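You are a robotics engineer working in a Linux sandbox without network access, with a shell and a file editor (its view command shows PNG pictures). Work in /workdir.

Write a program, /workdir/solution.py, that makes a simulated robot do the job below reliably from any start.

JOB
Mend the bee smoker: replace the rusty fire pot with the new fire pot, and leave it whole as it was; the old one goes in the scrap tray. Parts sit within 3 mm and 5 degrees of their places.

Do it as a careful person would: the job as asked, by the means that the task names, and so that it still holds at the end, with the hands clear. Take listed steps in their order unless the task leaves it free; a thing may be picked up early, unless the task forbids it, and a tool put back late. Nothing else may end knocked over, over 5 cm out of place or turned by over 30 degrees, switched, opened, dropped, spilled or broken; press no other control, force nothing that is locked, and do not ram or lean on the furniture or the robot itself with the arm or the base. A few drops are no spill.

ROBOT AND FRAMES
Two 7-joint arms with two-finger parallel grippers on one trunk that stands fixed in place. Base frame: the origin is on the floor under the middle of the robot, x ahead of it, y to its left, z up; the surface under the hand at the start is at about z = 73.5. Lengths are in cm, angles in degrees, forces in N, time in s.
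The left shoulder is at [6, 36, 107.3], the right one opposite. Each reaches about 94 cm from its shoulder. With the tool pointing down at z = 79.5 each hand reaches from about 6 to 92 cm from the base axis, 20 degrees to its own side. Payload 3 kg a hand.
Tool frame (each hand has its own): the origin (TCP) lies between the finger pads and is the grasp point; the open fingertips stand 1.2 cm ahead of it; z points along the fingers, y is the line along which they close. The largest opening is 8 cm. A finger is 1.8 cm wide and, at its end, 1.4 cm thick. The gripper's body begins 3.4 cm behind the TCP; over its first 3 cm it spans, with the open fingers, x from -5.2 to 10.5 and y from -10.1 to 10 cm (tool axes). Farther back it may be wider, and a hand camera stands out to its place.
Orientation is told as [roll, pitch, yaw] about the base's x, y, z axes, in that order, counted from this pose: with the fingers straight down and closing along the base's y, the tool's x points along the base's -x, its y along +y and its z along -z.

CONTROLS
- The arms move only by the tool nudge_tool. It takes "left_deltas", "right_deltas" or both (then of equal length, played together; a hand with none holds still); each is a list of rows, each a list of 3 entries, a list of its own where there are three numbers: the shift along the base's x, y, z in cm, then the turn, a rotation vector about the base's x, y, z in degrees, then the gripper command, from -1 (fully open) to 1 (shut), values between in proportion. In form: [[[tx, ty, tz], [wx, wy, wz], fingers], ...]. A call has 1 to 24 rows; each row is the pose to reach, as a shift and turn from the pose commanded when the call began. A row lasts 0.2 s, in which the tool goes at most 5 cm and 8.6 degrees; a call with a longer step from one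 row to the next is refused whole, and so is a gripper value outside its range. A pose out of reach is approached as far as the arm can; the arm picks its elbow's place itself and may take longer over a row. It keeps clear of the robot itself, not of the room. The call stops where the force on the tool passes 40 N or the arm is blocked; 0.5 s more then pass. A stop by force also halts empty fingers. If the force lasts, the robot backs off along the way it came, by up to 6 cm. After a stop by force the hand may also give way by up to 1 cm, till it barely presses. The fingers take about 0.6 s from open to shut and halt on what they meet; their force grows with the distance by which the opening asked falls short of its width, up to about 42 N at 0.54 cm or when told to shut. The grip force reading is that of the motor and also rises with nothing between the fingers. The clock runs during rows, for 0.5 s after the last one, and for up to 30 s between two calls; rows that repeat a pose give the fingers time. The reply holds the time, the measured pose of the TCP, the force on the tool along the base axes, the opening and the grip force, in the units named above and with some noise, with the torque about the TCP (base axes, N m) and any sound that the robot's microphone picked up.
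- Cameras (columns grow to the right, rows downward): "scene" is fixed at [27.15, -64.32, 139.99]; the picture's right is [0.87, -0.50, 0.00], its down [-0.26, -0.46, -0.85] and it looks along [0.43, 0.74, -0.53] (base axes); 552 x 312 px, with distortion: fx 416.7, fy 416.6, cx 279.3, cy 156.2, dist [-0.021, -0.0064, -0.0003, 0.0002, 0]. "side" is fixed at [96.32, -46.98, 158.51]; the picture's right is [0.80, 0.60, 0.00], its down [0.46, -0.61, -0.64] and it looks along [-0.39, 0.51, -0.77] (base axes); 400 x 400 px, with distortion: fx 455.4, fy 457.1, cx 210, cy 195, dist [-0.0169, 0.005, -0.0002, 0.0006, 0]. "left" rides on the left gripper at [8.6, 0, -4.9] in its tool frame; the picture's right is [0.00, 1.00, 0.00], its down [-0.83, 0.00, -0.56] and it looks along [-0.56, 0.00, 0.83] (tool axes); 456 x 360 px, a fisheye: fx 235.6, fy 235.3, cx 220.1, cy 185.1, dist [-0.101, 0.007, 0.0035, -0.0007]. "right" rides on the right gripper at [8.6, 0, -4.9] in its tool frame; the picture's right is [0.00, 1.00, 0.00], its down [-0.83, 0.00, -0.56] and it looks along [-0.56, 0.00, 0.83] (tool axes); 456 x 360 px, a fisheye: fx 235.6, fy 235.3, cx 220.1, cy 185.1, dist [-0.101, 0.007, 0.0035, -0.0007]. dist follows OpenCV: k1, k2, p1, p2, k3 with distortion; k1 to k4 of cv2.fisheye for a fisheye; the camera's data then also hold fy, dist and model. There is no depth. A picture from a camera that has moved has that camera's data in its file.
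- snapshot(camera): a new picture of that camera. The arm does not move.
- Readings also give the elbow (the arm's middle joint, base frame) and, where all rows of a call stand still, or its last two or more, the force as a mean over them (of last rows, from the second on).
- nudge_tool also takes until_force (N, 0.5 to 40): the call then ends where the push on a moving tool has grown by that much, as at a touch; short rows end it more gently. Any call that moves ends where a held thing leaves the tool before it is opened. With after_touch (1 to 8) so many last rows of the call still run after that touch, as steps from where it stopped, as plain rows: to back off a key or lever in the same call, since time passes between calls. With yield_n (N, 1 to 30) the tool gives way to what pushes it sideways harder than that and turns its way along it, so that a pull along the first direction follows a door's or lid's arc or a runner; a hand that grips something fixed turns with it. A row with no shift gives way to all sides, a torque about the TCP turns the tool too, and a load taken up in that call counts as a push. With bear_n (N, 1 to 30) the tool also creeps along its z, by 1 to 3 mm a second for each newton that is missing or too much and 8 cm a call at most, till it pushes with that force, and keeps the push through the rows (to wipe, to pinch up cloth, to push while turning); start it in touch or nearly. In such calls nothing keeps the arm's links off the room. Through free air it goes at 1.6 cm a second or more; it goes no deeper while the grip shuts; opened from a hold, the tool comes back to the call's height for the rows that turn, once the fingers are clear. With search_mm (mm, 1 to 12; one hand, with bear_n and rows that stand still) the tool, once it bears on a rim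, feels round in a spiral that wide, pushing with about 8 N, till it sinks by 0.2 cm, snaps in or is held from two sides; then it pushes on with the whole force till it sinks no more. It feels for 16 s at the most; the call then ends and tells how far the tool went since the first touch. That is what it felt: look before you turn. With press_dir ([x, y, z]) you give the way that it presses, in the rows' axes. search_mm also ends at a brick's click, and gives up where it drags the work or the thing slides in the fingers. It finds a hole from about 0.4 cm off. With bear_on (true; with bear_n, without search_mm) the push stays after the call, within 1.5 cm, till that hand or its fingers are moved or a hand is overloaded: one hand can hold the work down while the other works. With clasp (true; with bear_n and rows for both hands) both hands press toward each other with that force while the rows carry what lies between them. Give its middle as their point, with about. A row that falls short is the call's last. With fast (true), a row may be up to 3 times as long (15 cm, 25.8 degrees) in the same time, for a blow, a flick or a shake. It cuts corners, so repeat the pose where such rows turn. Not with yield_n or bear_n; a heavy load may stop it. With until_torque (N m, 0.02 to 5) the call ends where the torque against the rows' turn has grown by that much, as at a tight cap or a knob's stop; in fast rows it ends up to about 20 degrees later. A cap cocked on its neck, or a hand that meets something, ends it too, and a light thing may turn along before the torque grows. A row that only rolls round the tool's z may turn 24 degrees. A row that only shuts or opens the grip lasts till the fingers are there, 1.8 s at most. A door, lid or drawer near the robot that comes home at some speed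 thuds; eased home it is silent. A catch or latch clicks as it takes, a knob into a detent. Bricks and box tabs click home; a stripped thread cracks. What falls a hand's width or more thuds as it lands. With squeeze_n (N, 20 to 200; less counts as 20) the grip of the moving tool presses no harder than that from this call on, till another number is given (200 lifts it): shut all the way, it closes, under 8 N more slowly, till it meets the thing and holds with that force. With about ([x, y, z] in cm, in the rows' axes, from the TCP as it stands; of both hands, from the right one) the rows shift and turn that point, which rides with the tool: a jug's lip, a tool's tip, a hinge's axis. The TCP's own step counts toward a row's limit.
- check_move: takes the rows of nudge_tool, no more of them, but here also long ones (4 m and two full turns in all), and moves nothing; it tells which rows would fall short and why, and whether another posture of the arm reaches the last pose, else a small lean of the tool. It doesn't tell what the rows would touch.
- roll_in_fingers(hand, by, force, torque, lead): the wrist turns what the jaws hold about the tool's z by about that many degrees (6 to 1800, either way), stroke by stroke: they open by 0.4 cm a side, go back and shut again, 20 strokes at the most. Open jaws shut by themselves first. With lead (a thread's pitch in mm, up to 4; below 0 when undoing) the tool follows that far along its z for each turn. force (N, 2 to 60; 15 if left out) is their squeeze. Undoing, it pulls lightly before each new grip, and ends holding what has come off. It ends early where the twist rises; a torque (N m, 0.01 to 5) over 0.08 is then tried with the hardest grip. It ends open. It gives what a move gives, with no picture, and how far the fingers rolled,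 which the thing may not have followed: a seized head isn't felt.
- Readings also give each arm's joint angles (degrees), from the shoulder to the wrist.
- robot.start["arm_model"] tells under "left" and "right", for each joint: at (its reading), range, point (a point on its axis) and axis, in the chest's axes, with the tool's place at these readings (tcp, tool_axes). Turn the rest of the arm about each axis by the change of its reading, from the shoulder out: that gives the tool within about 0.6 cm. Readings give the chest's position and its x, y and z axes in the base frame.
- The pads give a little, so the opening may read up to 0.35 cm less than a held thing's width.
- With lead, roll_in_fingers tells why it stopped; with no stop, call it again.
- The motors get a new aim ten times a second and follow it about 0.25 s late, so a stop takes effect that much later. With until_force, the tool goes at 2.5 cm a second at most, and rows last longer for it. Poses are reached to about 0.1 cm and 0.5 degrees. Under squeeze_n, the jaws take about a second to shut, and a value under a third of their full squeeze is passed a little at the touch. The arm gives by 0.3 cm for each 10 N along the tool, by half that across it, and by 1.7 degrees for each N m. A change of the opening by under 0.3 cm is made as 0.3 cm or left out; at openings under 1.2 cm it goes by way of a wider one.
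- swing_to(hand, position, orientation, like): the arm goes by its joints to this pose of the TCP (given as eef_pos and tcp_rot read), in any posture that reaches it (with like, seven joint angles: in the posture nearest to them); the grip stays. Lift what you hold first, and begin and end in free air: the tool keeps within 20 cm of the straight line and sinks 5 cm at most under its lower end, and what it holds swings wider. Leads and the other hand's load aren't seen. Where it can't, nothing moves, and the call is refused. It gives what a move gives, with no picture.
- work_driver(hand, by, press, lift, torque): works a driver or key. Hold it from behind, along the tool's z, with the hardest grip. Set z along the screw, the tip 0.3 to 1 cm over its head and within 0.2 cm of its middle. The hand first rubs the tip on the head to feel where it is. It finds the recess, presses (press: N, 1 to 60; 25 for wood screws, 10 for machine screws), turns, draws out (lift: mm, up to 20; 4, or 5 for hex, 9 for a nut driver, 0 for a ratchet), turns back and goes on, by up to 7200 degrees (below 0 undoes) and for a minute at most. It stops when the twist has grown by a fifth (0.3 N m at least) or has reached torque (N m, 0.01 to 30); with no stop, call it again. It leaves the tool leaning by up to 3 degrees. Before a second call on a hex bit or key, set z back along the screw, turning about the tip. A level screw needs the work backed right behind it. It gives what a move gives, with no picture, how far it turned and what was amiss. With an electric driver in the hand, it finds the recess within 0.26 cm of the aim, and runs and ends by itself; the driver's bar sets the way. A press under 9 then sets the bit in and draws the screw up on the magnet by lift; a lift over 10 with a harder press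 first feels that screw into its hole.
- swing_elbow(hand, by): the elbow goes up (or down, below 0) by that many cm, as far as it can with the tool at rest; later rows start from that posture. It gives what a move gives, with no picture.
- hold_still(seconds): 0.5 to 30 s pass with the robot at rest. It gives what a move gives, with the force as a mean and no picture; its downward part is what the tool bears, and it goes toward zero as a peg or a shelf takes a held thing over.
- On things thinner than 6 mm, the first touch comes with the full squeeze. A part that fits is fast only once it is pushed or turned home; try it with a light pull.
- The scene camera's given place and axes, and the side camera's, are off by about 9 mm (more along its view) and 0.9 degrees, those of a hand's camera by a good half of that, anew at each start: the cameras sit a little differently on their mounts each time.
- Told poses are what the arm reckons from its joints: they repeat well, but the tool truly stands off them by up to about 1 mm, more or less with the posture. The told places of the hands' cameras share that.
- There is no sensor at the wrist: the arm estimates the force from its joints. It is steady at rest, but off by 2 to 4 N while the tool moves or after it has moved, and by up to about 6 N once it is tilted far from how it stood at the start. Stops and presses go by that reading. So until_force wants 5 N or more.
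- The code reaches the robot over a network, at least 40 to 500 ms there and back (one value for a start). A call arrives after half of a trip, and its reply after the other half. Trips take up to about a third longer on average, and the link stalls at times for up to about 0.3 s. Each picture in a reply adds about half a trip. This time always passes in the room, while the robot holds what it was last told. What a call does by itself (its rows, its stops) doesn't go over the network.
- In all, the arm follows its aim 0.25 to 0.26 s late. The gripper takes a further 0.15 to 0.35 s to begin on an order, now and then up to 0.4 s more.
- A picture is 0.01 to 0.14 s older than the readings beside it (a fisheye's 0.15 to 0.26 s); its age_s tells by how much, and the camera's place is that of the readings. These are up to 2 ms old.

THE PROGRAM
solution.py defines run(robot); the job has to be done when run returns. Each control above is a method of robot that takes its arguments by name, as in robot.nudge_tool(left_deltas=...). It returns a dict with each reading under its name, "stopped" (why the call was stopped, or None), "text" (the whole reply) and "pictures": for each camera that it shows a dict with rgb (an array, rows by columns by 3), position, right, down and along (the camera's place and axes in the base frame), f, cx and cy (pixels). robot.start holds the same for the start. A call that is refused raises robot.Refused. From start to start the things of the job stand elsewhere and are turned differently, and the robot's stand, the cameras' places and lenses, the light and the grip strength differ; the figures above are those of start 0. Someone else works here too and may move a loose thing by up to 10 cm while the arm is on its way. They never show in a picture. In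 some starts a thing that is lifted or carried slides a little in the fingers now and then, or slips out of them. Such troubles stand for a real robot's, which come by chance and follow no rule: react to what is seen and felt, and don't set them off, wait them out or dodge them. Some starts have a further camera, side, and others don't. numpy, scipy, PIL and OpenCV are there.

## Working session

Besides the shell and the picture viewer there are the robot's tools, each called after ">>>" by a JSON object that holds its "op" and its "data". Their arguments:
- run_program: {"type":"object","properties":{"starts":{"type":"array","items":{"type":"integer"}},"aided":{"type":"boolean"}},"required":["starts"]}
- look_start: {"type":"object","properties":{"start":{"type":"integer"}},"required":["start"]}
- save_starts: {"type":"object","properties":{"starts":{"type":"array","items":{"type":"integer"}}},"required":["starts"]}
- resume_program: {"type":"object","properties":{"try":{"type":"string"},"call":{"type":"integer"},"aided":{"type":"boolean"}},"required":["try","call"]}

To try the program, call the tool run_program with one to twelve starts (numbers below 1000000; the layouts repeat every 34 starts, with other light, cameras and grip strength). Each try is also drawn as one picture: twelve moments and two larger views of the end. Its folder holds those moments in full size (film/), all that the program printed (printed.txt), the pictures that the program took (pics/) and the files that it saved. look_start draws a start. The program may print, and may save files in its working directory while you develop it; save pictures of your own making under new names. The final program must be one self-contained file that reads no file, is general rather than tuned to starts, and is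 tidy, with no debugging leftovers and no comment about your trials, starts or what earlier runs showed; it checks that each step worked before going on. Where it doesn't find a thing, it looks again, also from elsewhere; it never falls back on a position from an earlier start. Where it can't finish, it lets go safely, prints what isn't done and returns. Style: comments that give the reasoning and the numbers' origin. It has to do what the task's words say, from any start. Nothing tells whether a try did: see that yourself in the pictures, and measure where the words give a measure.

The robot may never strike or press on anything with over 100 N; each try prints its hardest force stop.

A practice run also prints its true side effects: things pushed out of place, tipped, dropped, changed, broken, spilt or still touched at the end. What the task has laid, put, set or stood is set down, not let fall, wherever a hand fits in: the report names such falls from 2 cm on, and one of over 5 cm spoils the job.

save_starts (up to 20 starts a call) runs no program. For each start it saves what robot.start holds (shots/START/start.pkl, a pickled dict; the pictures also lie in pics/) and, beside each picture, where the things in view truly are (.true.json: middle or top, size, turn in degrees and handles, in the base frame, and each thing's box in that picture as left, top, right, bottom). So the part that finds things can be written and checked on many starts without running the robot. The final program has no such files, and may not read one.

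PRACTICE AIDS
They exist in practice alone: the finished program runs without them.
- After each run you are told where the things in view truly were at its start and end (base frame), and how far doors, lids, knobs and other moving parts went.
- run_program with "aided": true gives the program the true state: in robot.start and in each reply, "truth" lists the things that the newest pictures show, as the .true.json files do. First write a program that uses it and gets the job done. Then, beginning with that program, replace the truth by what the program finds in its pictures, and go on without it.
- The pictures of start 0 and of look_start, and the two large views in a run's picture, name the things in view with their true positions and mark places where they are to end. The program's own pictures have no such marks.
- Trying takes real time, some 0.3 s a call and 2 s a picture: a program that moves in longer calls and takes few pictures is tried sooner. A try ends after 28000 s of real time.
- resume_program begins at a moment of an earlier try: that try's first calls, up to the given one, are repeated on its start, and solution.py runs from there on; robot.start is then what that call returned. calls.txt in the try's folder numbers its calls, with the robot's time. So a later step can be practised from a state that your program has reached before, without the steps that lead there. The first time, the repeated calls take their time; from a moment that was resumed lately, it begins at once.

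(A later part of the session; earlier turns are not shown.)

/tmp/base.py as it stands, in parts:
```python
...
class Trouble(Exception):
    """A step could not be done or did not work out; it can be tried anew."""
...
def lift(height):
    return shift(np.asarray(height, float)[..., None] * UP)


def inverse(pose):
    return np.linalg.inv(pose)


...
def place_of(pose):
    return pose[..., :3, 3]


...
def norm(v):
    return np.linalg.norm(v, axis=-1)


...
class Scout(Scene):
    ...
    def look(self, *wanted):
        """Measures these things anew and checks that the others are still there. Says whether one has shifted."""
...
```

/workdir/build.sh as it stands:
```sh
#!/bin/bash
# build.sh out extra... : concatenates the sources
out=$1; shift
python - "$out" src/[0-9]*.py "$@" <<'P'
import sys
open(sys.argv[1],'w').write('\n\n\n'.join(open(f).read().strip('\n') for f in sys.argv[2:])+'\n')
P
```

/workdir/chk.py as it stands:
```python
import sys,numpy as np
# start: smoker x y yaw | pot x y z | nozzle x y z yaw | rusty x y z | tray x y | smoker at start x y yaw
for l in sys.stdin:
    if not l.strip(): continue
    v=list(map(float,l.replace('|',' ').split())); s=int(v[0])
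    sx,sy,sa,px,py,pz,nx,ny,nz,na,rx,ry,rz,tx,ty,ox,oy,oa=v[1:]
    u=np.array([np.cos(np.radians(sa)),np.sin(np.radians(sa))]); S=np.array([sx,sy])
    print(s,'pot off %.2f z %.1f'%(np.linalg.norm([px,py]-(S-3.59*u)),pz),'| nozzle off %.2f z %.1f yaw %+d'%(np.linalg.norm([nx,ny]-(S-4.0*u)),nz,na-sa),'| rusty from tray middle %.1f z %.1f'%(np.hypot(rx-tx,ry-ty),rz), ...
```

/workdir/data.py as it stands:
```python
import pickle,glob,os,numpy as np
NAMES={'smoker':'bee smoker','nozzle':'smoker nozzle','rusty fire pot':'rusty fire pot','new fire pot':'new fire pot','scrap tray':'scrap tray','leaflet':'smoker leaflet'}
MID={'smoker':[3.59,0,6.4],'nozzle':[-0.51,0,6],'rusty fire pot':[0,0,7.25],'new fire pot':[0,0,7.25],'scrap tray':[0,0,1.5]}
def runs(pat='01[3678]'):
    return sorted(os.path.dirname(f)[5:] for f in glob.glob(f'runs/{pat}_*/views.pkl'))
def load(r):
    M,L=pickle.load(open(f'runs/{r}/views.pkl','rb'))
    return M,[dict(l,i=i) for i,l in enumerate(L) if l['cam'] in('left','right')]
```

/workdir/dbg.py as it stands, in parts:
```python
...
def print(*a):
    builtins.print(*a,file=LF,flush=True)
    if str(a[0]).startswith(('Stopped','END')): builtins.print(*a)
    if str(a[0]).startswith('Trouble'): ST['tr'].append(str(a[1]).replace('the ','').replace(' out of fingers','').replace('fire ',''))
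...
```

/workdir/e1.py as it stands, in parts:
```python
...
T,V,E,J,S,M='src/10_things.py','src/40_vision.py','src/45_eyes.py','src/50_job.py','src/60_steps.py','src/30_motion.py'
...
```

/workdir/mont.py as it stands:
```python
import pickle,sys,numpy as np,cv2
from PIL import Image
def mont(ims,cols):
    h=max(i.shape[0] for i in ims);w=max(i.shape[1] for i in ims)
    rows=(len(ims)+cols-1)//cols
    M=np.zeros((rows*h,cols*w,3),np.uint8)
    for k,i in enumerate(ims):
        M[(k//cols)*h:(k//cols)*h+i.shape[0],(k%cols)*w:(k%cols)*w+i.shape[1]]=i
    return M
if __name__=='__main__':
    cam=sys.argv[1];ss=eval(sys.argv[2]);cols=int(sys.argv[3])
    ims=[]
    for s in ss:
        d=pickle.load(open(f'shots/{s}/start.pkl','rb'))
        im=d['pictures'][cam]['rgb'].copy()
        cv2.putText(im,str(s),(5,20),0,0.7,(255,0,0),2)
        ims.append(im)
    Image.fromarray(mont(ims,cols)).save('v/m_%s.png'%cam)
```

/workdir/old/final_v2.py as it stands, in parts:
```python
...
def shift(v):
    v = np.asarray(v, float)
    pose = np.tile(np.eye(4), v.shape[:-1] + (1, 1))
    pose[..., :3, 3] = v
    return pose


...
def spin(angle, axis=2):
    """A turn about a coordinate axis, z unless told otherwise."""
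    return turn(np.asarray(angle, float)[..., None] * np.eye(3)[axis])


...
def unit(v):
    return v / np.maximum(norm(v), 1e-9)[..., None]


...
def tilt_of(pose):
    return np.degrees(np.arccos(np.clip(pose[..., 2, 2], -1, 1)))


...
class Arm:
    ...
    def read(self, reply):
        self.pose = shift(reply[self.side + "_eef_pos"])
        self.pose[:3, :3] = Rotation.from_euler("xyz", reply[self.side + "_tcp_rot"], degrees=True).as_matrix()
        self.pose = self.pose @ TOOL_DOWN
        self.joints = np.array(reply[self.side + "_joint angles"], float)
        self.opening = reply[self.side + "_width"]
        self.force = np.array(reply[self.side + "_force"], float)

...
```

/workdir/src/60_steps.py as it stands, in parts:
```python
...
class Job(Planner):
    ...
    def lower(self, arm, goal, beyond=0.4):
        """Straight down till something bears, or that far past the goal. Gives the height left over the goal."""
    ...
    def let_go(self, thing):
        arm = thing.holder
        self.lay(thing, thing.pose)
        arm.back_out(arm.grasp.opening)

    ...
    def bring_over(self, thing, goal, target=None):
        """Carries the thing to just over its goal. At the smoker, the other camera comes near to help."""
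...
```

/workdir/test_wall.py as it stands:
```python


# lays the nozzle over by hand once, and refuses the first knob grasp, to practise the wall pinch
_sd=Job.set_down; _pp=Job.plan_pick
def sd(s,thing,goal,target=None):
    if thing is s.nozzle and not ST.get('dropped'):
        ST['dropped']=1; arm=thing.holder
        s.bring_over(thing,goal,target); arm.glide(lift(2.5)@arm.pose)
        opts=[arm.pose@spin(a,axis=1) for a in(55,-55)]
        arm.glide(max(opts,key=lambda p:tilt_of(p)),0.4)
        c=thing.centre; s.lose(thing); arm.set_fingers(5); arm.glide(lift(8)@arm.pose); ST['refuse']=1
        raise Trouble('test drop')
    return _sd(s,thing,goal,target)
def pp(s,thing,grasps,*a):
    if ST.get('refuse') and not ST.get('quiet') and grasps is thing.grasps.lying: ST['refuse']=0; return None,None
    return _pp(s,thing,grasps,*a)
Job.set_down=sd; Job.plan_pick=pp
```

```bash
cd /workdir; python chk.py <<'E'
142 68.7 -10.9 -86|68.4 -7.1 81.2|68.4 -6.8 91.0 -87|76.4 18.7 81.2|76.6 18.7|68.8 -11.8 -87
143 71.2 -15.4 -120|73.0 -12.4 81.2|73.2 -11.9 91.0 -119|78.5 3.7 81.2|78.5 3.8|70.7 -15.4 -120
144 79.5 -4.2 -73|78.5 -0.7 81.2|78.3 -0.3 91.0 -72|71.1 20.7 81.2|71.3 20.8|79.6 -4.7 -72
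145 69.3 -4.3 -111|70.5 -0.9 81.2|70.7 -0.5 91.0 -110|53.6 25.0 81.2|53.6 24.9|69.2 -4.8 -111
146 72.9 -2.2 -66|71.4 1.2 81.2|71.2 1.5 91.0 -64|65.0 18.7 81.2|65.0 18.6|72.8 -2.5 -68
147 70.3 -1.7 -38|67.5 0.5 81.2|67.2 0.8 91.0 -39|82.0 26.3 81.2|82.0 26.3|71.2 -2.3 -39
148 66.5 -12.3 -97|67.0 -8.7 81.2|67.0 -8.3 91.0 -97|63.8 12.5 81.2|63.7 12.5|66.5 -12.5 -97
149 76.6 -14.8 -160|80.0 -13.6 81.2|80.3 -13.4 91.0 -160|71.8 13.8 81.2|71.7 13.7|74.9 -15.1 -162
150 73.8 -3.2 -63|72.3 -0.1 81.2|72.0 0.4 91.0 -62|63.2 22.6 81.2|63.1 22.7|73.9 -3.6 -63
151 71.1 -8.2 -89|71.0 -4.7 81.2|71.1 -4.2 91.0 -88|62.6 12.0 81.2|62.5 12.0|70.9 -9.0 -89
152 55.5 -0.9 -135|58.0 1.8 81.2|58.3 2.0 91.0 -135|62.1 20.6 81.2|62.3 20.7|55.1 -1.4 -135
153 66.4 -2.9 -116|67.7 0.1 81.2|68.2 0.7 91.0 -115|61.3 23.8 81.2|61.3 23.9|65.9 -4.0 -115
E
cat runs/040_start153/calls.txt | tail -48 | tr '\n' ';'
```

```text
142 pot off 0.22 z 81.2 | nozzle off 0.11 z 91.0 yaw -1 | rusty from tray middle 0.2 z 81.2 | smoker moved 0.9 cm +1 deg
143 pot off 0.11 z 81.2 | nozzle off 0.04 z 91.0 yaw +1 | rusty from tray middle 0.1 z 81.2 | smoker moved 0.5 cm +0 deg
144 pot off 0.08 z 81.2 | nozzle off 0.08 z 91.0 yaw +1 | rusty from tray middle 0.2 z 81.2 | smoker moved 0.5 cm -1 deg
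145 pot off 0.10 z 81.2 | nozzle off 0.07 z 91.0 yaw +1 | rusty from tray middle 0.1 z 81.2 | smoker moved 0.5 cm +0 deg
146 pot off 0.13 z 81.2 | nozzle off 0.09 z 91.0 yaw +2 | rusty from tray middle 0.1 z 81.2 | smoker moved 0.3 cm +2 deg
147 pot off 0.03 z 81.2 | nozzle off 0.06 z 91.0 yaw -1 | rusty from tray middle 0.0 z 81.2 | smoker moved 1.1 cm +1 deg
148 pot off 0.07 z 81.2 | nozzle off 0.03 z 91.0 yaw +0 | rusty from tray middle 0.1 z 81.2 | smoker moved 0.2 cm +0 deg
149 pot off 0.04 z 81.2 | nozzle off 0.07 z 91.0 yaw +0 | rusty from tray middle 0.1 z 81.2 | smoker moved 1.7 cm +2 deg
150 pot off 0.16 z 81.2 | nozzle off 0.04 z 91.0 yaw +1 | rusty from tray middle 0.1 z 81.2 | smoker moved 0.4 cm +0 deg
151 pot off 0.10 z 81.2 | nozzle off 0.07 z 91.0 yaw +1 | rusty from tray middle 0.1 z 81.2 | smoker moved 0.8 cm +0 deg
152 pot off 0.17 z 81.2 | nozzle off 0.08 z 91.0 yaw +0 | rusty from tray middle 0.2 z 81.2 | smoker moved 0.6 cm +0 deg
153 pot off 0.36 z 81.2 | nozzle off 0.05 z 91.0 yaw +1 | rusty from tray middle 0.1 z 81.2 | smoker moved 1.2 cm -1 deg
69 145.4 s snapshot;70 145.5 s snapshot;71 147.6 s nudge_tool;72 149.0 s nudge_tool;73 150.4 s nudge_tool;74 152.8 s nudge_tool;75 154.7 s nudge_tool;76 156.3 s nudge_tool;77 158.8 s nudge_tool;78 164.2 s nudge_tool;79 167.9 s nudge_tool;80 168.0 s snapshot;81 168.1 s snapshot;82 170.0 s nudge_tool;83 175.4 s nudge_tool;84 177.9 s nudge_tool;85 179.9 s nudge_tool;86 181.7 s nudge_tool;87 181.7 s snapshot;88 181.8 s snapshot;89 187.1 s nudge_tool;90 190.0 s nudge_tool;91 190.1 s snapshot;92 190.2 s snapshot;93 192.7 s nudge_tool;94 195.1 s nudge_tool;95 197.0 s nudge_tool;96 198.6 s nudge_tool;97 204.8 s nudge_tool;98 209.4 s nudge_tool;99 209.5 s snapshot;100 209.6 s snapshot;101 213.1 s nudge_tool;102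 213.2 s snapshot;103 213.3 s snapshot;104 215.6 s nudge_tool;105 217.1 s nudge_tool;106 218.5 s nudge_tool;107 222.7 s nudge_tool;108 226.9 s nudge_tool;109 229.6 s nudge_tool;110 231.3 s nudge_tool;111 231.4 s snapshot;112 231.5 s snapshot;113 237.6 s nudge_tool;114 241.5 s nudge_tool;115 241.6 s snapshot;116 241.7 s snapshot;
```

```bash
cd /workdir; cat > solution.py <<'P'
import numpy as np
def run(robot):
    s=robot.start
    print({k:s[k] for k in s if k.startswith('left') and 'joint' not in k and 'elbow' not in k})
    print(s.get('text','')[:400].replace('\n',' | '))
    tr={}
    for c in('right','left'):
        for t in robot.snapshot(camera=c).get('truth') or []: tr[t['name']]=t
    for n in('bee smoker','new fire pot','smoker nozzle'):
        if n in tr: print(n,tr[n]['centre'],tr[n]['yaw'],tr[n]['tilt'],tr[n].get('foot_top_z'))
P
```

```text
(no output)
```

>>> {"op": "resume_program", "data": {"try": "040_start153", "call": 103, "aided": true}}

```text
start 153: the program ran to its end; ended at 214 s after 2 calls; force stops 0; side effects: porch smoker nozzle is still touched; picture: runs/041_start153/film.png
truly, at the start (base frame, cm): bee smoker middle [65.9, -4.0, 79.9], turned -115.0 degrees; new fire pot middle [51.4, -16.4, 80.7], turned -40.0 degrees; smoker nozzle middle [67.6, -0.3, 91.0], turned -115.0 degrees; porch scrap top [61.3, 23.9, 73.9], turned -90.0 degrees; scrap tray middle [61.3, 23.9, 75.0], turned -90.0 degrees
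truly, at the end (base frame, cm): bee smoker middle [66.3, -3.1, 79.9], turned -116.0 degrees; new fire pot middle [67.7, 0.0, 81.2], turned -26.0 degrees; smoker nozzle middle [68.0, 0.6, 92.8], turned -116.0 degrees; rusty fire pot middle [61.3, 23.8, 81.2], turned -105.0 degrees; porch scrap top [61.3, 23.9, 73.9], turned -90.0 degrees; smoker leaflet middle [97.3, -0.9, 86.8], turned -95.0 degrees; scrap tray middle [61.3, 23.9, 75.0], turned -90.0 degrees
{'left_eef_pos': [67.32, -1.2, 97.47], 'left_tcp_rot': [-0.1, 0.1, -55.7], 'left_force': [2.1, 0.2, -1.1], 'left_wrist_torque': [0.04, 0.24, 0.03], 'left_width': 2.32, 'left_grip_force': 49.0}
taken
bee smoker [66.3, -3.1, 79.9] -116.0 0 [73.5, 86.3]
new fire pot [67.7, 0.0, 81.2] -26.0 0 [73.9, 88.4]
smoker nozzle [68.0, 0.6, 92.8] -116.0 0 [86.8, 98.8]
```

>>> {"op": "resume_program", "data": {"try": "040_start153", "call": 106, "aided": true}}

```text
start 153: the program ran to its end; ended at 219 s after 2 calls; force stops 0; side effects: porch smoker nozzle is still touched; picture: runs/042_start153/film.png
truly, at the start (base frame, cm): bee smoker middle [65.9, -4.0, 79.9], turned -115.0 degrees; new fire pot middle [51.4, -16.4, 80.7], turned -40.0 degrees; smoker nozzle middle [67.6, -0.3, 91.0], turned -115.0 degrees; porch scrap top [61.3, 23.9, 73.9], turned -90.0 degrees; scrap tray middle [61.3, 23.9, 75.0], turned -90.0 degrees
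truly, at the end (base frame, cm): bee smoker middle [66.3, -3.1, 79.9], turned -116.0 degrees; new fire pot middle [67.7, 0.0, 81.2], turned -26.0 degrees; smoker nozzle middle [68.1, 0.6, 92.7], turned -116.0 degrees; rusty fire pot middle [61.3, 23.8, 81.2], turned -105.0 degrees; porch scrap top [61.3, 23.9, 73.9], turned -90.0 degrees; smoker leaflet middle [97.3, -0.9, 86.8], turned -95.0 degrees; scrap tray middle [61.3, 23.9, 75.0], turned -90.0 degrees
{'left_eef_pos': [67.41, -1.15, 97.42], 'left_tcp_rot': [-0.2, 0.6, -55.7], 'left_force': [3.3, -0.9, -1.9], 'left_wrist_torque': [0.17, 0.29, 0.11], 'left_width': 2.32, 'left_grip_force': 48.7}
clock: 218.5 | left_eef_pos: [67.41, -1.15, 97.42] | left_tcp_rot: [-0.2, 0.6, -55.7] | left_force: [3.3, -0.9, -1.9] | left_wrist_torque: [0.17, 0.29, 0.11] | left_width: 2.32 | left_grip_force: 48.7 | left_joint angles: [34.7, 35.9, -4.6, 80.8, 2.9, 64.0, -26.1] | left_elbow: [27.09, 22.2, 128.1] | right_eef_pos: [47.26, -0.29, 98.41] | right_tcp_rot: [-0.2, -36.0, 0.7] | right_force: [2.0, -1.9, -1.4] | right_wrist_to
bee smoker [66.3, -3.1, 79.9] -116.0 0 [73.5, 86.3]
new fire pot [67.7, 0.0, 81.2] -26.0 0 [73.9, 88.4]
smoker nozzle [68.1, 0.6, 92.7] -116.0 0 [86.7, 98.8]
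```

>>> {"op": "resume_program", "data": {"try": "040_start153", "call": 107, "aided": true}}

```text
start 153: the program ran to its end; ended at 223 s after 2 calls; force stops 0; side effects: porch smoker nozzle is still touched; picture: runs/043_start153/film.png
truly, at the start (base frame, cm): bee smoker middle [65.9, -4.0, 79.9], turned -115.0 degrees; new fire pot middle [51.4, -16.4, 80.7], turned -40.0 degrees; smoker nozzle middle [67.6, -0.3, 91.0], turned -115.0 degrees; porch scrap top [61.3, 23.9, 73.9], turned -90.0 degrees; scrap tray middle [61.3, 23.9, 75.0], turned -90.0 degrees
truly, at the end (base frame, cm): bee smoker middle [66.4, -3.0, 79.9], turned -116.0 degrees; new fire pot middle [67.7, 0.1, 81.2], turned -26.0 degrees; smoker nozzle middle [68.1, 0.5, 91.4], turned -116.0 degrees; rusty fire pot middle [61.3, 23.8, 81.2], turned -105.0 degrees; porch scrap top [61.3, 23.9, 73.9], turned -90.0 degrees; smoker leaflet middle [97.3, -0.9, 86.8], turned -95.0 degrees; scrap tray middle [61.3, 23.9, 75.0], turned -90.0 degrees
{'left_eef_pos': [67.46, -1.27, 96.09], 'left_tcp_rot': [0.3, 0.8, -55.7], 'left_force': [2.8, 0.1, -0.8], 'left_wrist_torque': [0.08, 0.32, 0.12], 'left_width': 2.32, 'left_grip_force': 48.7}
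clock: 222.7 | left_eef_pos: [67.46, -1.27, 96.09] | left_tcp_rot: [0.3, 0.8, -55.7] | left_force: [2.8, 0.1, -0.8] | left_wrist_torque: [0.08, 0.32, 0.12] | left_width: 2.32 | left_grip_force: 48.7 | left_joint angles: [34.8, 36.9, -4.5, 81.2, 2.4, 62.7, -25.6] | left_elbow: [27.39, 21.9, 127.6] | right_eef_pos: [47.25, -0.29, 98.41] | right_tcp_rot: [-0.2, -36.0, 0.7] | right_force: [2.3, -0.7, -1.5] | right_wrist_torq
bee smoker [66.4, -3.0, 79.9] -116.0 0 [73.5, 86.3]
new fire pot [67.7, 0.1, 81.2] -26.0 0 [73.9, 88.4]
smoker nozzle [68.1, 0.5, 91.4] -116.0 1 [85.4, 97.5]
```

>>> {"op": "resume_program", "data": {"try": "040_start153", "call": 108, "aided": true}}

```text
start 153: the program ran to its end; ended at 227 s after 2 calls; force stops 0; side effects: porch smoker nozzle is still touched; picture: runs/044_start153/film.png
truly, at the start (base frame, cm): bee smoker middle [65.9, -4.0, 79.9], turned -115.0 degrees; new fire pot middle [51.4, -16.4, 80.7], turned -40.0 degrees; smoker nozzle middle [67.6, -0.3, 91.0], turned -115.0 degrees; porch scrap top [61.3, 23.9, 73.9], turned -90.0 degrees; scrap tray middle [61.3, 23.9, 75.0], turned -90.0 degrees
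truly, at the end (base frame, cm): bee smoker middle [66.4, -3.0, 79.9], turned -116.0 degrees; new fire pot middle [67.7, 0.1, 81.2], turned -26.0 degrees; smoker nozzle middle [68.2, 0.6, 91.0], turned -116.0 degrees; rusty fire pot middle [61.3, 23.8, 81.2], turned -105.0 degrees; porch scrap top [61.3, 23.9, 73.9], turned -90.0 degrees; smoker leaflet middle [97.3, -0.9, 86.8], turned -95.0 degrees; scrap tray middle [61.3, 23.9, 75.0], turned -90.0 degrees
{'left_eef_pos': [67.51, -1.24, 95.67], 'left_tcp_rot': [-0.3, 0.2, -55.6], 'left_force': [-2.7, 2.8, 32.0], 'left_wrist_torque': [0.33, 0.17, 0.1], 'left_width': 2.32, 'left_grip_force': 48.7}
clock: 226.9 | left_eef_pos: [67.51, -1.24, 95.67] | left_tcp_rot: [-0.3, 0.2, -55.6] | left_force: [-2.7, 2.8, 32.0] | left_wrist_torque: [0.33, 0.17, 0.1] | left_width: 2.32 | left_grip_force: 48.7 | left_joint angles: [34.2, 37.2, -4.1, 81.5, 3.0, 61.8, -26.0] | left_elbow: [27.49, 22.1, 127.5] | right_eef_pos: [47.18, -0.28, 98.45] | right_tcp_rot: [-0.2, -36.0, 0.7] | right_force: [2.4, -0.7, -1.5] | right_wrist_tor
bee smoker [66.4, -3.0, 79.9] -116.0 0 [73.5, 86.3]
new fire pot [67.7, 0.1, 81.2] -26.0 0 [73.9, 88.4]
smoker nozzle [68.2, 0.6, 91.0] -116.0 0 [85.0, 97.0]
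```

```bash
cd /workdir; ./build.sh solution.py; cmp solution.py old/final_v2.py && echo restored; export OMP_NUM_THREADS=1 OPENBLAS_NUM_THREADS=1; cat > k34.py <<'P'
exec(open('off.py').read())
R=runs('02[67]')+runs('03[134579]')
def fr(s): return shift(s['centre'])@spin(s['yaw'])@shift([-3.59,0,-6.4])
rows=[]
for r in R:
    try: M,L=load(r)
    except Exception: continue
    for k in range(4,len(L)-2):
        l=L[k]
        if l['tag']!='fit_new_pot' or l['cam']!='right' or l['state']['new fire pot'][1]!='smoker' or L[k-2]['state']['new fire pot'][1] not in('left','right'): continue
        side=L[k-2]['state']['new fire pot'][1]
        S0=l['things']['smoker'][0]; P0=l['things']['new fire pot'][0]         # believed at release
        S1=L[k+1]['things']['smoker'][0]; P1=L[k+1]['things']['new fire pot'][0]  # measured after
        T=l['arms'][side]['pose']; ax=unit(T[:2,1]); A=np.array([[ax[1],-ax[0]],ax])
        tr={**L[k-1]['truth'],**l['truth']}
        if 'bee smoker' not in tr or 'new fire pot' not in tr: continue
        true=np.array(tr['new fire pot']['centre'][:2])-fr(tr['bee smoker'])[:2,3]
        pred=(P0-S0)[:2,3]; meas=(P1-S1)[:2,3]
        B=S1[:2,:2].T
        rows.append([*(A@pred),*(A@meas),*(A@true),*(A@(S1-S0)[:2,3]),*(A@(P1-P0)[:2,3]),*(B@pred),*(B@meas),*(B@true),side=='left',180-tilt_of(T)])
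rows=np.array(rows,float); print(len(rows))
N='pred_a pred_y meas_a meas_y true_a true_y dS_a dS_y dP_a dP_y pred_sx pred_sy meas_sx meas_sy true_sx true_sy left lean'.split()
for n,c in zip(N,rows.T): print(f'{n:8s} mean {c.mean():+.3f} sd {c.std():.3f}   left {c[rows[:,-2]>0].mean():+.3f} right {c[rows[:,-2]==0].mean():+.3f}')
for a,b in((0,2),(1,3),(2,4),(3,5),(0,4),(1,5)): print(N[a],N[b],'corr %.2f'%np.corrcoef(rows[:,a],rows[:,b])[0,1],'sd diff %.3f'%(rows[:,a]-rows[:,b]).std())
P
python k34.py
```

```text
restored
71
pred_a   mean +0.014 sd 0.058   left +0.013 right +0.014
pred_y   mean -0.008 sd 0.063   left +0.002 right -0.011
meas_a   mean +0.000 sd 0.068   left +0.024 right -0.008
meas_y   mean -0.013 sd 0.068   left -0.010 right -0.014
true_a   mean -0.024 sd 0.069   left -0.006 right -0.031
true_y   mean -0.020 sd 0.081   left -0.040 right -0.013
dS_a     mean +0.033 sd 0.029   left +0.023 right +0.037
dS_y     mean +0.010 sd 0.029   left +0.016 right +0.008
dP_a     mean +0.020 sd 0.049   left +0.033 right +0.015
dP_y     mean +0.005 sd 0.033   left +0.004 right +0.005
pred_sx  mean -0.001 sd 0.063   left +0.019 right -0.008
pred_sy  mean +0.005 sd 0.059   left -0.002 right +0.007
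meas_sx  mean +0.014 sd 0.068   left +0.028 right +0.009
meas_sy  mean +0.007 sd 0.067   left -0.003 right +0.010
true_sx  mean +0.028 sd 0.075   left +0.019 right +0.031
true_sy  mean -0.001 sd 0.077   left -0.042 right +0.014
left     mean +0.268 sd 0.443   left +1.000 right +0.000
lean     mean +3.003 sd 5.296   left +2.210 right +3.293
pred_a meas_a corr 0.69 sd diff 0.050
pred_y meas_y corr 0.86 sd diff 0.034
meas_a true_a corr 0.75 sd diff 0.048
meas_y true_y corr 0.82 sd diff 0.047
pred_a true_a corr 0.62 sd diff 0.056
pred_y true_y corr 0.67 sd diff 0.061
```

```bash
cd /workdir; cat > test_refit.py <<'P'
MODE={'k':0}
_sd=Job.set_down
def set_down(s,thing,goal,target=None):
    if target is not s.smoker: return _sd(s,thing,goal,target)
    arm=thing.holder; m=(MODE['k']+int(abs(s.robot.start['left_eef_pos'][0])*100))%4; MODE['k']+=1
    aim=s.bring_over(thing,goal,target)
    def foot(): return place_of(inverse(s.smoker.pose)@thing.pose)[:2].round(3).tolist()
    tr=[foot()]
    for h in {0:(),1:(1.5,),2:(4,1.2),3:(4,1.2)}[m]:
        s.lower(arm,lift(h)@aim,0); tr.append(foot())
    if m==3: aim=shift(place_of(aim@thing.local)-place_of(thing.pose))@arm.pose
    if s.lower(arm,aim)>1: raise Trouble('met something')
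    tr.append(foot())
    s.let_go(thing); s.look(target,thing)
    print('REFIT',m,arm.side,tr,foot())
Job.set_down=set_down
_fp=Job.fit_new_pot
def fit_new_pot(s):
    _fp(s)
    if MODE['k']<8: s.new_pot.placed=False
Job.fit_new_pot=fit_new_pot
P
./build.sh solution.py dbg.py test_refit.py
```

```text
(no output)
```

>>> {"op": "run_program", "data": {"starts": [153,142,131,140,152,116,115,109], "aided": true}}

```text
start 153: the program ran to its end; ended at 546 s after 250 calls; force stops 0; side effects: none; picture: runs/045_start153/film.png
truly, at the start (base frame, cm): bee smoker middle [65.9, -4.0, 79.9], turned -115.0 degrees; new fire pot middle [51.4, -16.4, 80.7], turned -40.0 degrees; smoker nozzle middle [67.6, -0.3, 91.0], turned -115.0 degrees; porch scrap top [61.3, 23.9, 73.9], turned -90.0 degrees; scrap tray middle [61.3, 23.9, 75.0], turned -90.0 degrees
truly, at the end (base frame, cm): bee smoker middle [66.5, -2.7, 79.9], turned -116.0 degrees; new fire pot middle [68.2, 0.5, 81.2], turned -36.0 degrees; smoker nozzle middle [68.3, 0.9, 91.0], turned -116.0 degrees; rusty fire pot middle [61.3, 23.9, 81.2], turned -105.0 degrees; porch scrap top [61.3, 23.9, 73.9], turned -90.0 degrees; scrap tray middle [61.3, 23.9, 75.0], turned -90.0 degrees
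END nozzle [0.01 0.04 0.  ] yaw 0.0 tilt 0 cpu 123 []

start 142: the program ran to its end; ended at 729 s after 293 calls; force stops 0; side effects: none; picture: runs/045_start142/film.png
truly, at the start (base frame, cm): bee smoker middle [68.8, -11.8, 79.9], turned -87.0 degrees; new fire pot middle [86.3, -2.2, 80.7], turned -43.0 degrees; smoker nozzle middle [68.5, -7.8, 91.0], turned -87.0 degrees; porch scrap top [76.6, 18.7, 73.9], turned -104.0 degrees; scrap tray middle [76.6, 18.7, 75.0], turned -104.0 degrees
truly, at the end (base frame, cm): bee smoker middle [68.6, -10.5, 79.9], turned -87.0 degrees; new fire pot middle [68.3, -7.0, 81.2], turned -74.0 degrees; smoker nozzle middle [68.4, -6.5, 91.0], turned -87.0 degrees; rusty fire pot middle [76.5, 18.7, 81.2], turned -60.0 degrees; porch scrap top [76.6, 18.7, 73.9], turned -104.0 degrees
END nozzle [0.03 0.01 0.  ] yaw 0.0 tilt 0 cpu 144 ['rusty pot slipped', 'new pot slipped']

start 131: the program ran to its end; ended at 858 s after 373 calls; force stops 0; side effects: none; picture: runs/045_start131/film.png
truly, at the start (base frame, cm): bee smoker middle [50.1, -12.3, 79.9], turned -45.0 degrees; new fire pot middle [71.4, -15.3, 80.7], turned -24.0 degrees; smoker nozzle middle [47.2, -9.4, 91.0], turned -45.0 degrees; porch scrap top [65.2, 11.2, 73.9], turned -66.0 degrees; scrap tray middle [65.2, 11.2, 75.0], turned -66.0 degrees; smoker leaflet middle [90.3, 5.8, 86.8], turned -84.0 degrees
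truly, at the end (base frame, cm): bee smoker middle [49.6, -11.5, 79.9], turned -46.0 degrees; new fire pot middle [47.2, -8.9, 81.2], turned 16.0 degrees; smoker nozzle middle [46.9, -8.7, 91.1], turned -46.0 degrees; rusty fire pot middle [65.3, 11.1, 81.2], turned -14.0 degrees; porch scrap top [65.2, 11.2, 73.9], turned -66.0 degrees
END nozzle [0.14 0.   0.1 ] yaw 0.0 tilt 2 cpu 189 ['rusty pot slipped', 'rusty pot slipped', 'rusty pot slipped', 'new pot slipped', 'new pot slipped']

start 140: the program ran to its end; ended at 741 s after 333 calls; force stops 0; side effects: none; picture: runs/045_start140/film.png
truly, at the start (base frame, cm): bee smoker middle [74.7, -0.5, 79.9], turned -147.0 degrees; new fire pot middle [48.6, 2.7, 80.7], turned 48.0 degrees; smoker nozzle middle [78.1, 1.7, 91.0], turned -147.0 degrees; porch scrap top [53.7, 23.6, 73.9], turned -120.0 degrees; scrap tray middle [53.7, 23.6, 75.0], turned -120.0 degrees
truly, at the end (base frame, cm): bee smoker middle [75.7, -0.3, 79.9], turned -151.0 degrees; new fire pot middle [78.8, 1.4, 81.2], turned 40.0 degrees; smoker nozzle middle [79.2, 1.7, 91.0], turned -150.0 degrees; rusty fire pot middle [53.6, 23.5, 81.2], turned -135.0 degrees; porch scrap top [53.7, 23.6, 73.9], turned -120.0 degrees; scrap tray middle [53.7, 23.6, 75.0], turned -120.0 degrees
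END nozzle [-0.   -0.05  0.  ] yaw 1.0 tilt 0 cpu 169 ['new pot slipped', 'new pot slipped', 'met something', 'new pot slipped']

start 152: the program ran to its end; ended at 679 s after 263 calls; force stops 0; side effects: none; picture: runs/045_start152/film.png
truly, at the start (base frame, cm): bee smoker middle [55.1, -1.4, 79.9], turned -135.0 degrees; new fire pot middle [71.7, 0.5, 80.7], turned 33.0 degrees; smoker nozzle middle [58.0, 1.5, 91.0], turned -135.0 degrees; porch scrap top [62.3, 20.7, 73.9], turned -54.0 degrees; scrap tray middle [62.3, 20.7, 75.0], turned -54.0 degrees
truly, at the end (base frame, cm): bee smoker middle [55.4, -1.0, 79.9], turned -136.0 degrees; new fire pot middle [58.1, 1.5, 81.2], turned 11.0 degrees; smoker nozzle middle [58.3, 1.8, 91.0], turned -135.0 degrees; rusty fire pot middle [62.4, 20.7, 81.2], turned -114.0 degrees; porch scrap top [62.3, 20.7, 73.9], turned -54.0 degrees; scrap tray middle [62.3, 20.7, 75.0], turned -54.0 degrees
END nozzle [-0.  0.  0.] yaw 1.0 tilt 0 cpu 132 []

start 116: the program ran to its end; ended at 746 s after 348 calls; force stops 0; side effects: none; picture: runs/045_start116/film.png
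truly, at the start (base frame, cm): bee smoker middle [73.9, -3.6, 79.9], turned -63.0 degrees; new fire pot middle [73.7, -24.8, 80.7], turned -27.0 degrees; smoker nozzle middle [72.1, 0.0, 91.0], turned -63.0 degrees; porch scrap top [63.1, 22.7, 73.9], turned -55.0 degrees; scrap tray middle [63.1, 22.7, 75.0], turned -55.0 degrees
truly, at the end (base frame, cm): bee smoker middle [73.6, -2.3, 79.9], turned -63.0 degrees; new fire pot middle [72.0, 0.9, 81.2], turned 144.0 degrees; smoker nozzle middle [71.9, 1.1, 91.1], turned -63.0 degrees; rusty fire pot middle [63.3, 22.7, 81.2], turned -44.0 degrees; porch scrap top [63.1, 22.7, 73.9], turned -55.0 degrees; scrap tray middle [63.1, 22.7, 75.0], turned -55.0 degrees
END nozzle [0.23 0.03 0.1 ] yaw 0.0 tilt 2 cpu 205 ['rusty pot slipped', 'rusty pot slipped', 'new pot slipped', 'new pot slipped']

start 115: the program ran to its end; ended at 566 s after 255 calls; force stops 0; side effects: none; picture: runs/045_start115/film.png
truly, at the start (base frame, cm): bee smoker middle [74.9, -15.1, 79.9], turned -162.0 degrees; new fire pot middle [58.6, -24.2, 80.7], turned -57.0 degrees; smoker nozzle middle [78.7, -13.9, 91.0], turned -162.0 degrees; porch scrap top [71.7, 13.7, 73.9], turned -94.0 degrees; scrap tray middle [71.7, 13.7, 75.0], turned -94.0 degrees
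truly, at the end (base frame, cm): bee smoker middle [75.5, -15.5, 79.9], turned -161.0 degrees; new fire pot middle [78.8, -14.2, 81.2], turned -50.0 degrees; smoker nozzle middle [79.3, -14.2, 91.0], turned -161.0 degrees; rusty fire pot middle [71.7, 13.6, 81.2], turned -154.0 degrees; porch scrap top [71.7, 13.7, 73.9], turned -94.0 degrees
END nozzle [0.01 0.01 0.  ] yaw 0.0 tilt 0 cpu 123 []

start 109: the program ran to its end; ended at 555 s after 250 calls; force stops 0; side effects: none; picture: runs/045_start109/film.png
truly, at the start (base frame, cm): bee smoker middle [70.7, -15.4, 79.9], turned -120.0 degrees; new fire pot middle [68.4, -31.2, 80.7], turned -93.0 degrees; smoker nozzle middle [72.7, -11.9, 91.0], turned -120.0 degrees; porch scrap top [78.5, 3.8, 73.9], turned 16.0 degrees
truly, at the end (base frame, cm): bee smoker middle [71.2, -15.2, 79.9], turned -120.0 degrees; new fire pot middle [73.0, -12.1, 81.2], turned -84.0 degrees; smoker nozzle middle [73.3, -11.7, 91.0], turned -120.0 degrees; rusty fire pot middle [78.5, 3.7, 81.2], turned -133.0 degrees; porch scrap top [78.5, 3.8, 73.9], turned 16.0 degrees
END nozzle [-0.05  0.07  0.  ] yaw 0.0 tilt 0 cpu 125 []
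```

```bash
cd /workdir; cat > k35.py <<'P'
import glob,re,sys,numpy as np,ast
np.set_printoptions(suppress=True,precision=3,linewidth=200)
D={}
for f in sorted(glob.glob(f'runs/{sys.argv[1]}_*/log.txt')):
    for l in open(f):
        if l.startswith('REFIT'):
            _,m,side,rest=l.split(' ',3); i=rest.rindex('] [')
            tr,me=ast.literal_eval(rest[:i+1]),ast.literal_eval(rest[i+2:])
            D.setdefault(m,[]).append((np.array(tr),np.array(me),side,f[9:-8]))
for m,v in sorted(D.items()):
    T=np.array([t for t,*_ in v]); E=np.array([e for _,e,*_ in v])
    print('mode',m,len(v),'rms at stages',np.sqrt((T**2).sum(-1).mean(0)),'measured rms',np.sqrt((E**2).sum(-1).mean()).round(3),'mean',E.mean(0),'max',np.sort(np.linalg.norm(E,axis=1))[-4:],'meas-pred',np.sqrt(((E-T[:,-1])**2).sum(-1).mean()).round(3))
P
python k35.py 045; grep -h REFIT runs/045_start153/log.txt runs/045_start131/log.txt; tail -8 runs/045_start116/log.txt; tail -7 runs/045_start131/log.txt; grep -B6 -A8 "met something" runs/045_start140/log.txt
```

```text
mode 0 17 rms at stages [0.079 0.093] measured rms 0.094 mean [0.005 0.018] max [0.121 0.135 0.135 0.157] meas-pred 0.06
mode 1 15 rms at stages [0.083 0.086 0.082] measured rms 0.094 mean [ 0.02  -0.018] max [0.116 0.125 0.136 0.153] meas-pred 0.057
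mode 2 14 rms at stages [0.069 0.115 0.088 0.114] measured rms 0.104 mean [0.018 0.005] max [0.112 0.133 0.166 0.242] meas-pred 0.055
mode 3 15 rms at stages [0.07  0.077 0.092 0.096] measured rms 0.106 mean [0.02 0.03] max [0.129 0.131 0.169 0.209] meas-pred 0.065
REFIT 1 left [[-0.16, -0.023], [-0.087, -0.04], [-0.024, 0.037]] [0.01, 0.116]
REFIT 2 left [[-0.115, -0.056], [-0.066, 0.021], [-0.086, -0.098], [-0.125, -0.109]] [-0.121, -0.114]
REFIT 3 left [[-0.086, 0.012], [-0.058, -0.038], [0.079, 0.044], [0.023, 0.062]] [0.014, 0.1]
REFIT 0 left [[-0.02, 0.017], [-0.052, 0.062]] [-0.059, 0.037]
REFIT 1 left [[0.02, -0.051], [-0.085, -0.01], [0.086, 0.017]] [0.053, -0.002]
REFIT 2 left [[-0.004, -0.018], [-0.035, 0.13], [-0.027, 0.01], [0.034, 0.145]] [0.007, 0.099]
REFIT 3 left [[-0.02, 0.006], [-0.056, 0.096], [-0.02, 0.07], [0.008, 0.106]] [0.033, 0.107]
REFIT 0 left [[-0.084, 0.037], [0.015, 0.121]] [-0.007, 0.083]
REFIT 3 right [[-0.043, 0.131], [0.065, -0.019], [-0.009, -0.027], [0.026, 0.023]] [-0.072, -0.017]
REFIT 0 left [[-0.136, 0.026], [-0.02, -0.123]] [-0.027, -0.072]
REFIT 1 left [[-0.104, -0.044], [-0.099, -0.005], [0.01, -0.129]] [-0.014, -0.135]
REFIT 2 left [[-0.01, 0.017], [0.025, 0.016], [0.043, 0.039], [0.058, 0.067]] [0.035, 0.043]
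REFIT 3 left [[0.015, 0.08], [-0.066, -0.076], [-0.021, 0.027], [0.081, 0.056]] [0.076, 0.055]
REFIT 0 left [[-0.002, 0.014], [0.07, 0.049]] [0.099, 0.027]
REFIT 1 left [[0.039, 0.01], [0.002, -0.053], [0.04, -0.052]] [0.056, -0.06]
REFIT 2 left [[0.002, 0.023], [0.047, -0.12], [0.04, 0.097], [0.013, 0.074]] [0.011, -0.029]
put_nozzle_on  [call 318 t 680 view 118]
   pick nozzle left (0, 2.28)
      push 22 z 96.03 [-2.1, 1.3, 1.1] True
      call 340 t 731.4  ['heard: snap']
      push 36 z 95.74 [-4.5, 3.1, 34.3] False
   nozzle off [0.05 0.02 0.09] [1.39 0.76 0.31] True
Done: the rusty fire pot is in the scrap tray, the new one is in the can, and the nozzle is back on.
END nozzle [0.23 0.03 0.1 ] yaw 0.0 tilt 2 cpu 205 ['rusty pot slipped', 'rusty pot slipped', 'new pot slipped', 'new pot slipped']
   pick nozzle left (0, 2.28)
      push 22 z 95.96 [-0.5, 2.2, -2.1] True
      call 365 t 842.9 stopped in row 14 (left hand): the force on the tool changed by as much as was asked; the  ['heard: snap']
      push 36 z 95.75 [-1.5, 3.3, 1.8] True
   nozzle off [0.12 0.05 0.02] [1.22 0.36 0.78] True
Done: the rusty fire pot is in the scrap tray, the new one is in the can, and the nozzle is back on.
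END nozzle [0.14 0.   0.1 ] yaw 0.0 tilt 2 cpu 189 ['rusty pot slipped', 'rusty pot slipped', 'rusty pot slipped', 'new pot slipped', 'new pot slipped']
   pick new fire pot right (12, 5.84)
REFIT 0 right [[-0.09, 0.004], [-0.124, 0.055]] [-0.054, 0.108]
   pot off [-0.05  0.11] True
fit_new_pot  [call 193 t 433 view 70]
   pick new fire pot right (12, 5.84)
   lower 1.46
Trouble: met something
regroup  [call 211 t 474 view 74]
   lower 1.48
   UNWIND left
      locate leaflet 0.75 share 0.55 col 0.48 n 293 [100.4  -3.7  86.8] 0
      locate new fire pot 0.48 share 0.66 col -0.02 n 58 [78.1  1.1 81.1] 0
fit_new_pot  [call 223 t 498 view 76]
   pick new fire pot right (12, 5.84)
REFIT 2 right [[0.121, 0.058], [0.155, 0.215], [0.167, 0.138], [0.192, 0.123]] [0.212, 0.116]
--
   pick nozzle left (12, 2.28)
      push 22 z 96.18 [-0.3, -0.8, 0.8] True
      call 325 t 726.2  ['heard: snap']
      push 36 z 95.74 [-3.4, -0.7, 29.8] False
   nozzle off [0.15 0.03 0.  ] [0.04 0.43 0.12] True
Done: the rusty fire pot is in the scrap tray, the new one is in the can, and the nozzle is back on.
END nozzle [-0.   -0.05  0.  ] yaw 1.0 tilt 0 cpu 169 ['new pot slipped', 'new pot slipped', 'met something', 'new pot slipped']
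```

```bash
cd /workdir; ./build.sh solution.py; ls shots/0 shots/0/pics 2>/dev/null | head -20; python - <<'P'
import json,glob,pickle
f=glob.glob('shots/0/**/*right*.true.json',recursive=True)[0]
print(open(f).read()[:1200])
P
ls runs/045_start116/state_* | tail -3; cat mkres.py; grep -n "put_nozzle_on\|push" runs/045_start1{16,31,53,40}/log.txt runs/039_start1{19,35,31,13}/log.txt
```

```text
shots/0:
pics
start.pkl

shots/0/pics:
000_left.json
000_left.png
000_left.true.json
000_right.json
000_right.png
000_right.true.json
000_scene.json
000_scene.png
000_scene.true.json
000_side.json
000_side.png
000_side.true.json
{"time_s": 0.0, "things": [{"name": "bee smoker", "centre": [73.9, -18.1, 79.9], "size": [15.3, 7.8, 12.8], "yaw": -97.0, "tilt": 0, "foot_top_z": [73.5, 86.3], "box": [275, 149, 344, 208]}, {"name": "new fire pot", "centre": [63.5, -19.2, 80.7], "size": [5.9, 5.9, 14.5], "yaw": -79.0, "tilt": 0, "foot_top_z": [73.5, 88.0], "box": [286, 106, 344, 166]}, {"name": "smoker nozzle", "centre": [74.4, -14.1, 91.0], "size": [9.2, 8.0, 12.0], "yaw": -97.0, "tilt": 0, "foot_top_z": [85.0, 97.0], "box": [308, 176, 373, 246]}, {"name": "porch scrap", "top": [66.8, 19.1, 73.9], "size": [18.2, 12.2], "yaw": -102.0}, {"name": "scrap tray", "centre": [66.8, 19.1, 75.0], "size": [19.0, 13.0, 3.0], "yaw": -102.0, "tilt": 0, "foot_top_z": [73.5, 76.5], "box": [381, 113, 434, 177]}]}
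runs/045_start116/state_76.pkl
runs/045_start116/state_79.pkl
runs/045_start116/state_87.pkl
"""mkres.py run call statecall 'code' : builds a solution.py that goes on from a saved state"""
import sys,pickle,base64,subprocess,numpy as np
r,n=sys.argv[1],int(sys.argv[2]); code=sys.argv[3] if len(sys.argv)>3 else ''
M,L=pickle.load(open(f'runs/{r}/views.pkl','rb')); st=pickle.load(open(f'runs/{r}/state_{n}.pkl','rb'))
from scipy.spatial.transform import Rotation
start=dict(arm_model=M,pictures={l['cam']:{k:v for k,v in l['pic'].items() if k!='rgb'} for l in L[:2]})
for s,a in L[0]['arms'].items():
    start.update({s+'_eef_pos':a['pose'][:3,3].tolist(),s+'_tcp_rot':[0,0,0],s+'_joint angles':a['joints'].tolist(),s+'_width':8,s+'_force':[0,0,0]})
blob=base64.b64encode(pickle.dumps((start,st))).decode()
open('/tmp/res.py','w').write(f'''

import base64
START,STATE=pickle.loads(base64.b64decode("{blob}"))
def survey(s):
    s.listen(s.robot.hold_still(seconds=0.5))
    arms={{a.side:a for a in s.arms}}; by={{t.name:t for t in s.things}}; st=STATE
    for k,a in arms.items(): a.mount=st['mounts'][k]; a.fingers=st['fingers'][k]
    for t in s.things:
        loc,h,t.fast,t.flat,t.placed=st['state'][t.name]; t.local=loc; t.holder=None if not h else arms[h] if h in arms else by[h]
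        if t.held: t.holder.grasp=t.grasps.standing
    s.not_bench,s.taken_at,s.tight=st['not_bench'],st['taken_at'],st['tight']; s.last_seen={{by[k]:v for k,v in st['last_seen'].items()}}
    ST['dropped']=1; {code}
Job.survey=survey
_si=Spy.__init__
def si(s,r):
    _si(s,r); s.start=dict(r.start,**START); ST['n']={n}
Spy.__init__=si
Job.__init__=lambda s,robot:(_init(s,robot),ST.update(job=s))[0]
''')
subprocess.run(['./build.sh','solution.py','dbg.py','test_wall.py','/tmp/res.py'])
runs/045_start116/log.txt:93:put_nozzle_on  [call 318 t 680 view 118]
runs/045_start116/log.txt:95:      push 22 z 96.03 [-2.1, 1.3, 1.1] True
runs/045_start116/log.txt:97:      push 36 z 95.74 [-4.5, 3.1, 34.3] False
runs/045_start131/log.txt:84:put_nozzle_on  [call 343 t 789 view 116]
runs/045_start131/log.txt:86:      push 22 z 95.96 [-0.5, 2.2, -2.1] True
runs/045_start131/log.txt:88:      push 36 z 95.75 [-1.5, 3.3, 1.8] True
runs/045_start153/log.txt:52:put_nozzle_on  [call 222 t 483 view 76]
runs/045_start153/log.txt:56:      push 22 z 96.02 [-0.6, -1.6, -1.4] True
runs/045_start153/log.txt:58:      push 36 z 95.61 [-4.0, 0.2, 33.2] False
runs/045_start140/log.txt:74:put_nozzle_on  [call 304 t 676 view 102]
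runs/045_start140/log.txt:76:      push 22 z 96.18 [-0.3, -0.8, 0.8] True
runs/045_start140/log.txt:78:      push 36 z 95.74 [-3.4, -0.7, 29.8] False
runs/039_start119/log.txt:11:put_nozzle_on  [call 84 t 218 view 34]
runs/039_start119/log.txt:13:      push 22 z 96.01 [-1.4, -1.5, 0.3] True
runs/039_start119/log.txt:15:      push 36 z 95.59 [-5.0, -0.4, 32.5] False
runs/039_start135/log.txt:19:put_nozzle_on  [call 101 t 267 view 44]
runs/039_start135/log.txt:21:      push 22 z 96.18 [-0.6, -1.6, 0.9] True
runs/039_start135/log.txt:23:      push 36 z 95.82 [-6.7, 2.1, 30.8] False
runs/039_start131/log.txt:11:put_nozzle_on  [call 87 t 197 view 34]
runs/039_start131/log.txt:16:put_nozzle_on  [call 96 t 216 view 38]
runs/039_start131/log.txt:18:      push 22 z 96.07 [2.1, 2.1, 1.9] True
runs/039_start131/log.txt:19:      push 36 z 95.85 [-0.4, 3.2, 1.4] True
runs/039_start131/log.txt:21:      push 38 z 95.82 [-0.5, 4.0, 1.4] True
runs/039_start131/log.txt:24:put_nozzle_on  [call 140 t 318 view 52]
runs/039_start131/log.txt:25:      push 22 z 95.92 [0.6, 2.3, -1.5] True
runs/039_start131/log.txt:27:      push 36 z 95.64 [0.5, 3.4, 0.8] True
runs/039_start113/log.txt:10:put_nozzle_on  [call 85 t 187 view 34]
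runs/039_start113/log.txt:14:put_nozzle_on  [call 94 t 207 view 38]
runs/039_start113/log.txt:17:      push 22 z 95.8 [-0.6, -2.7, -3.7] True
```

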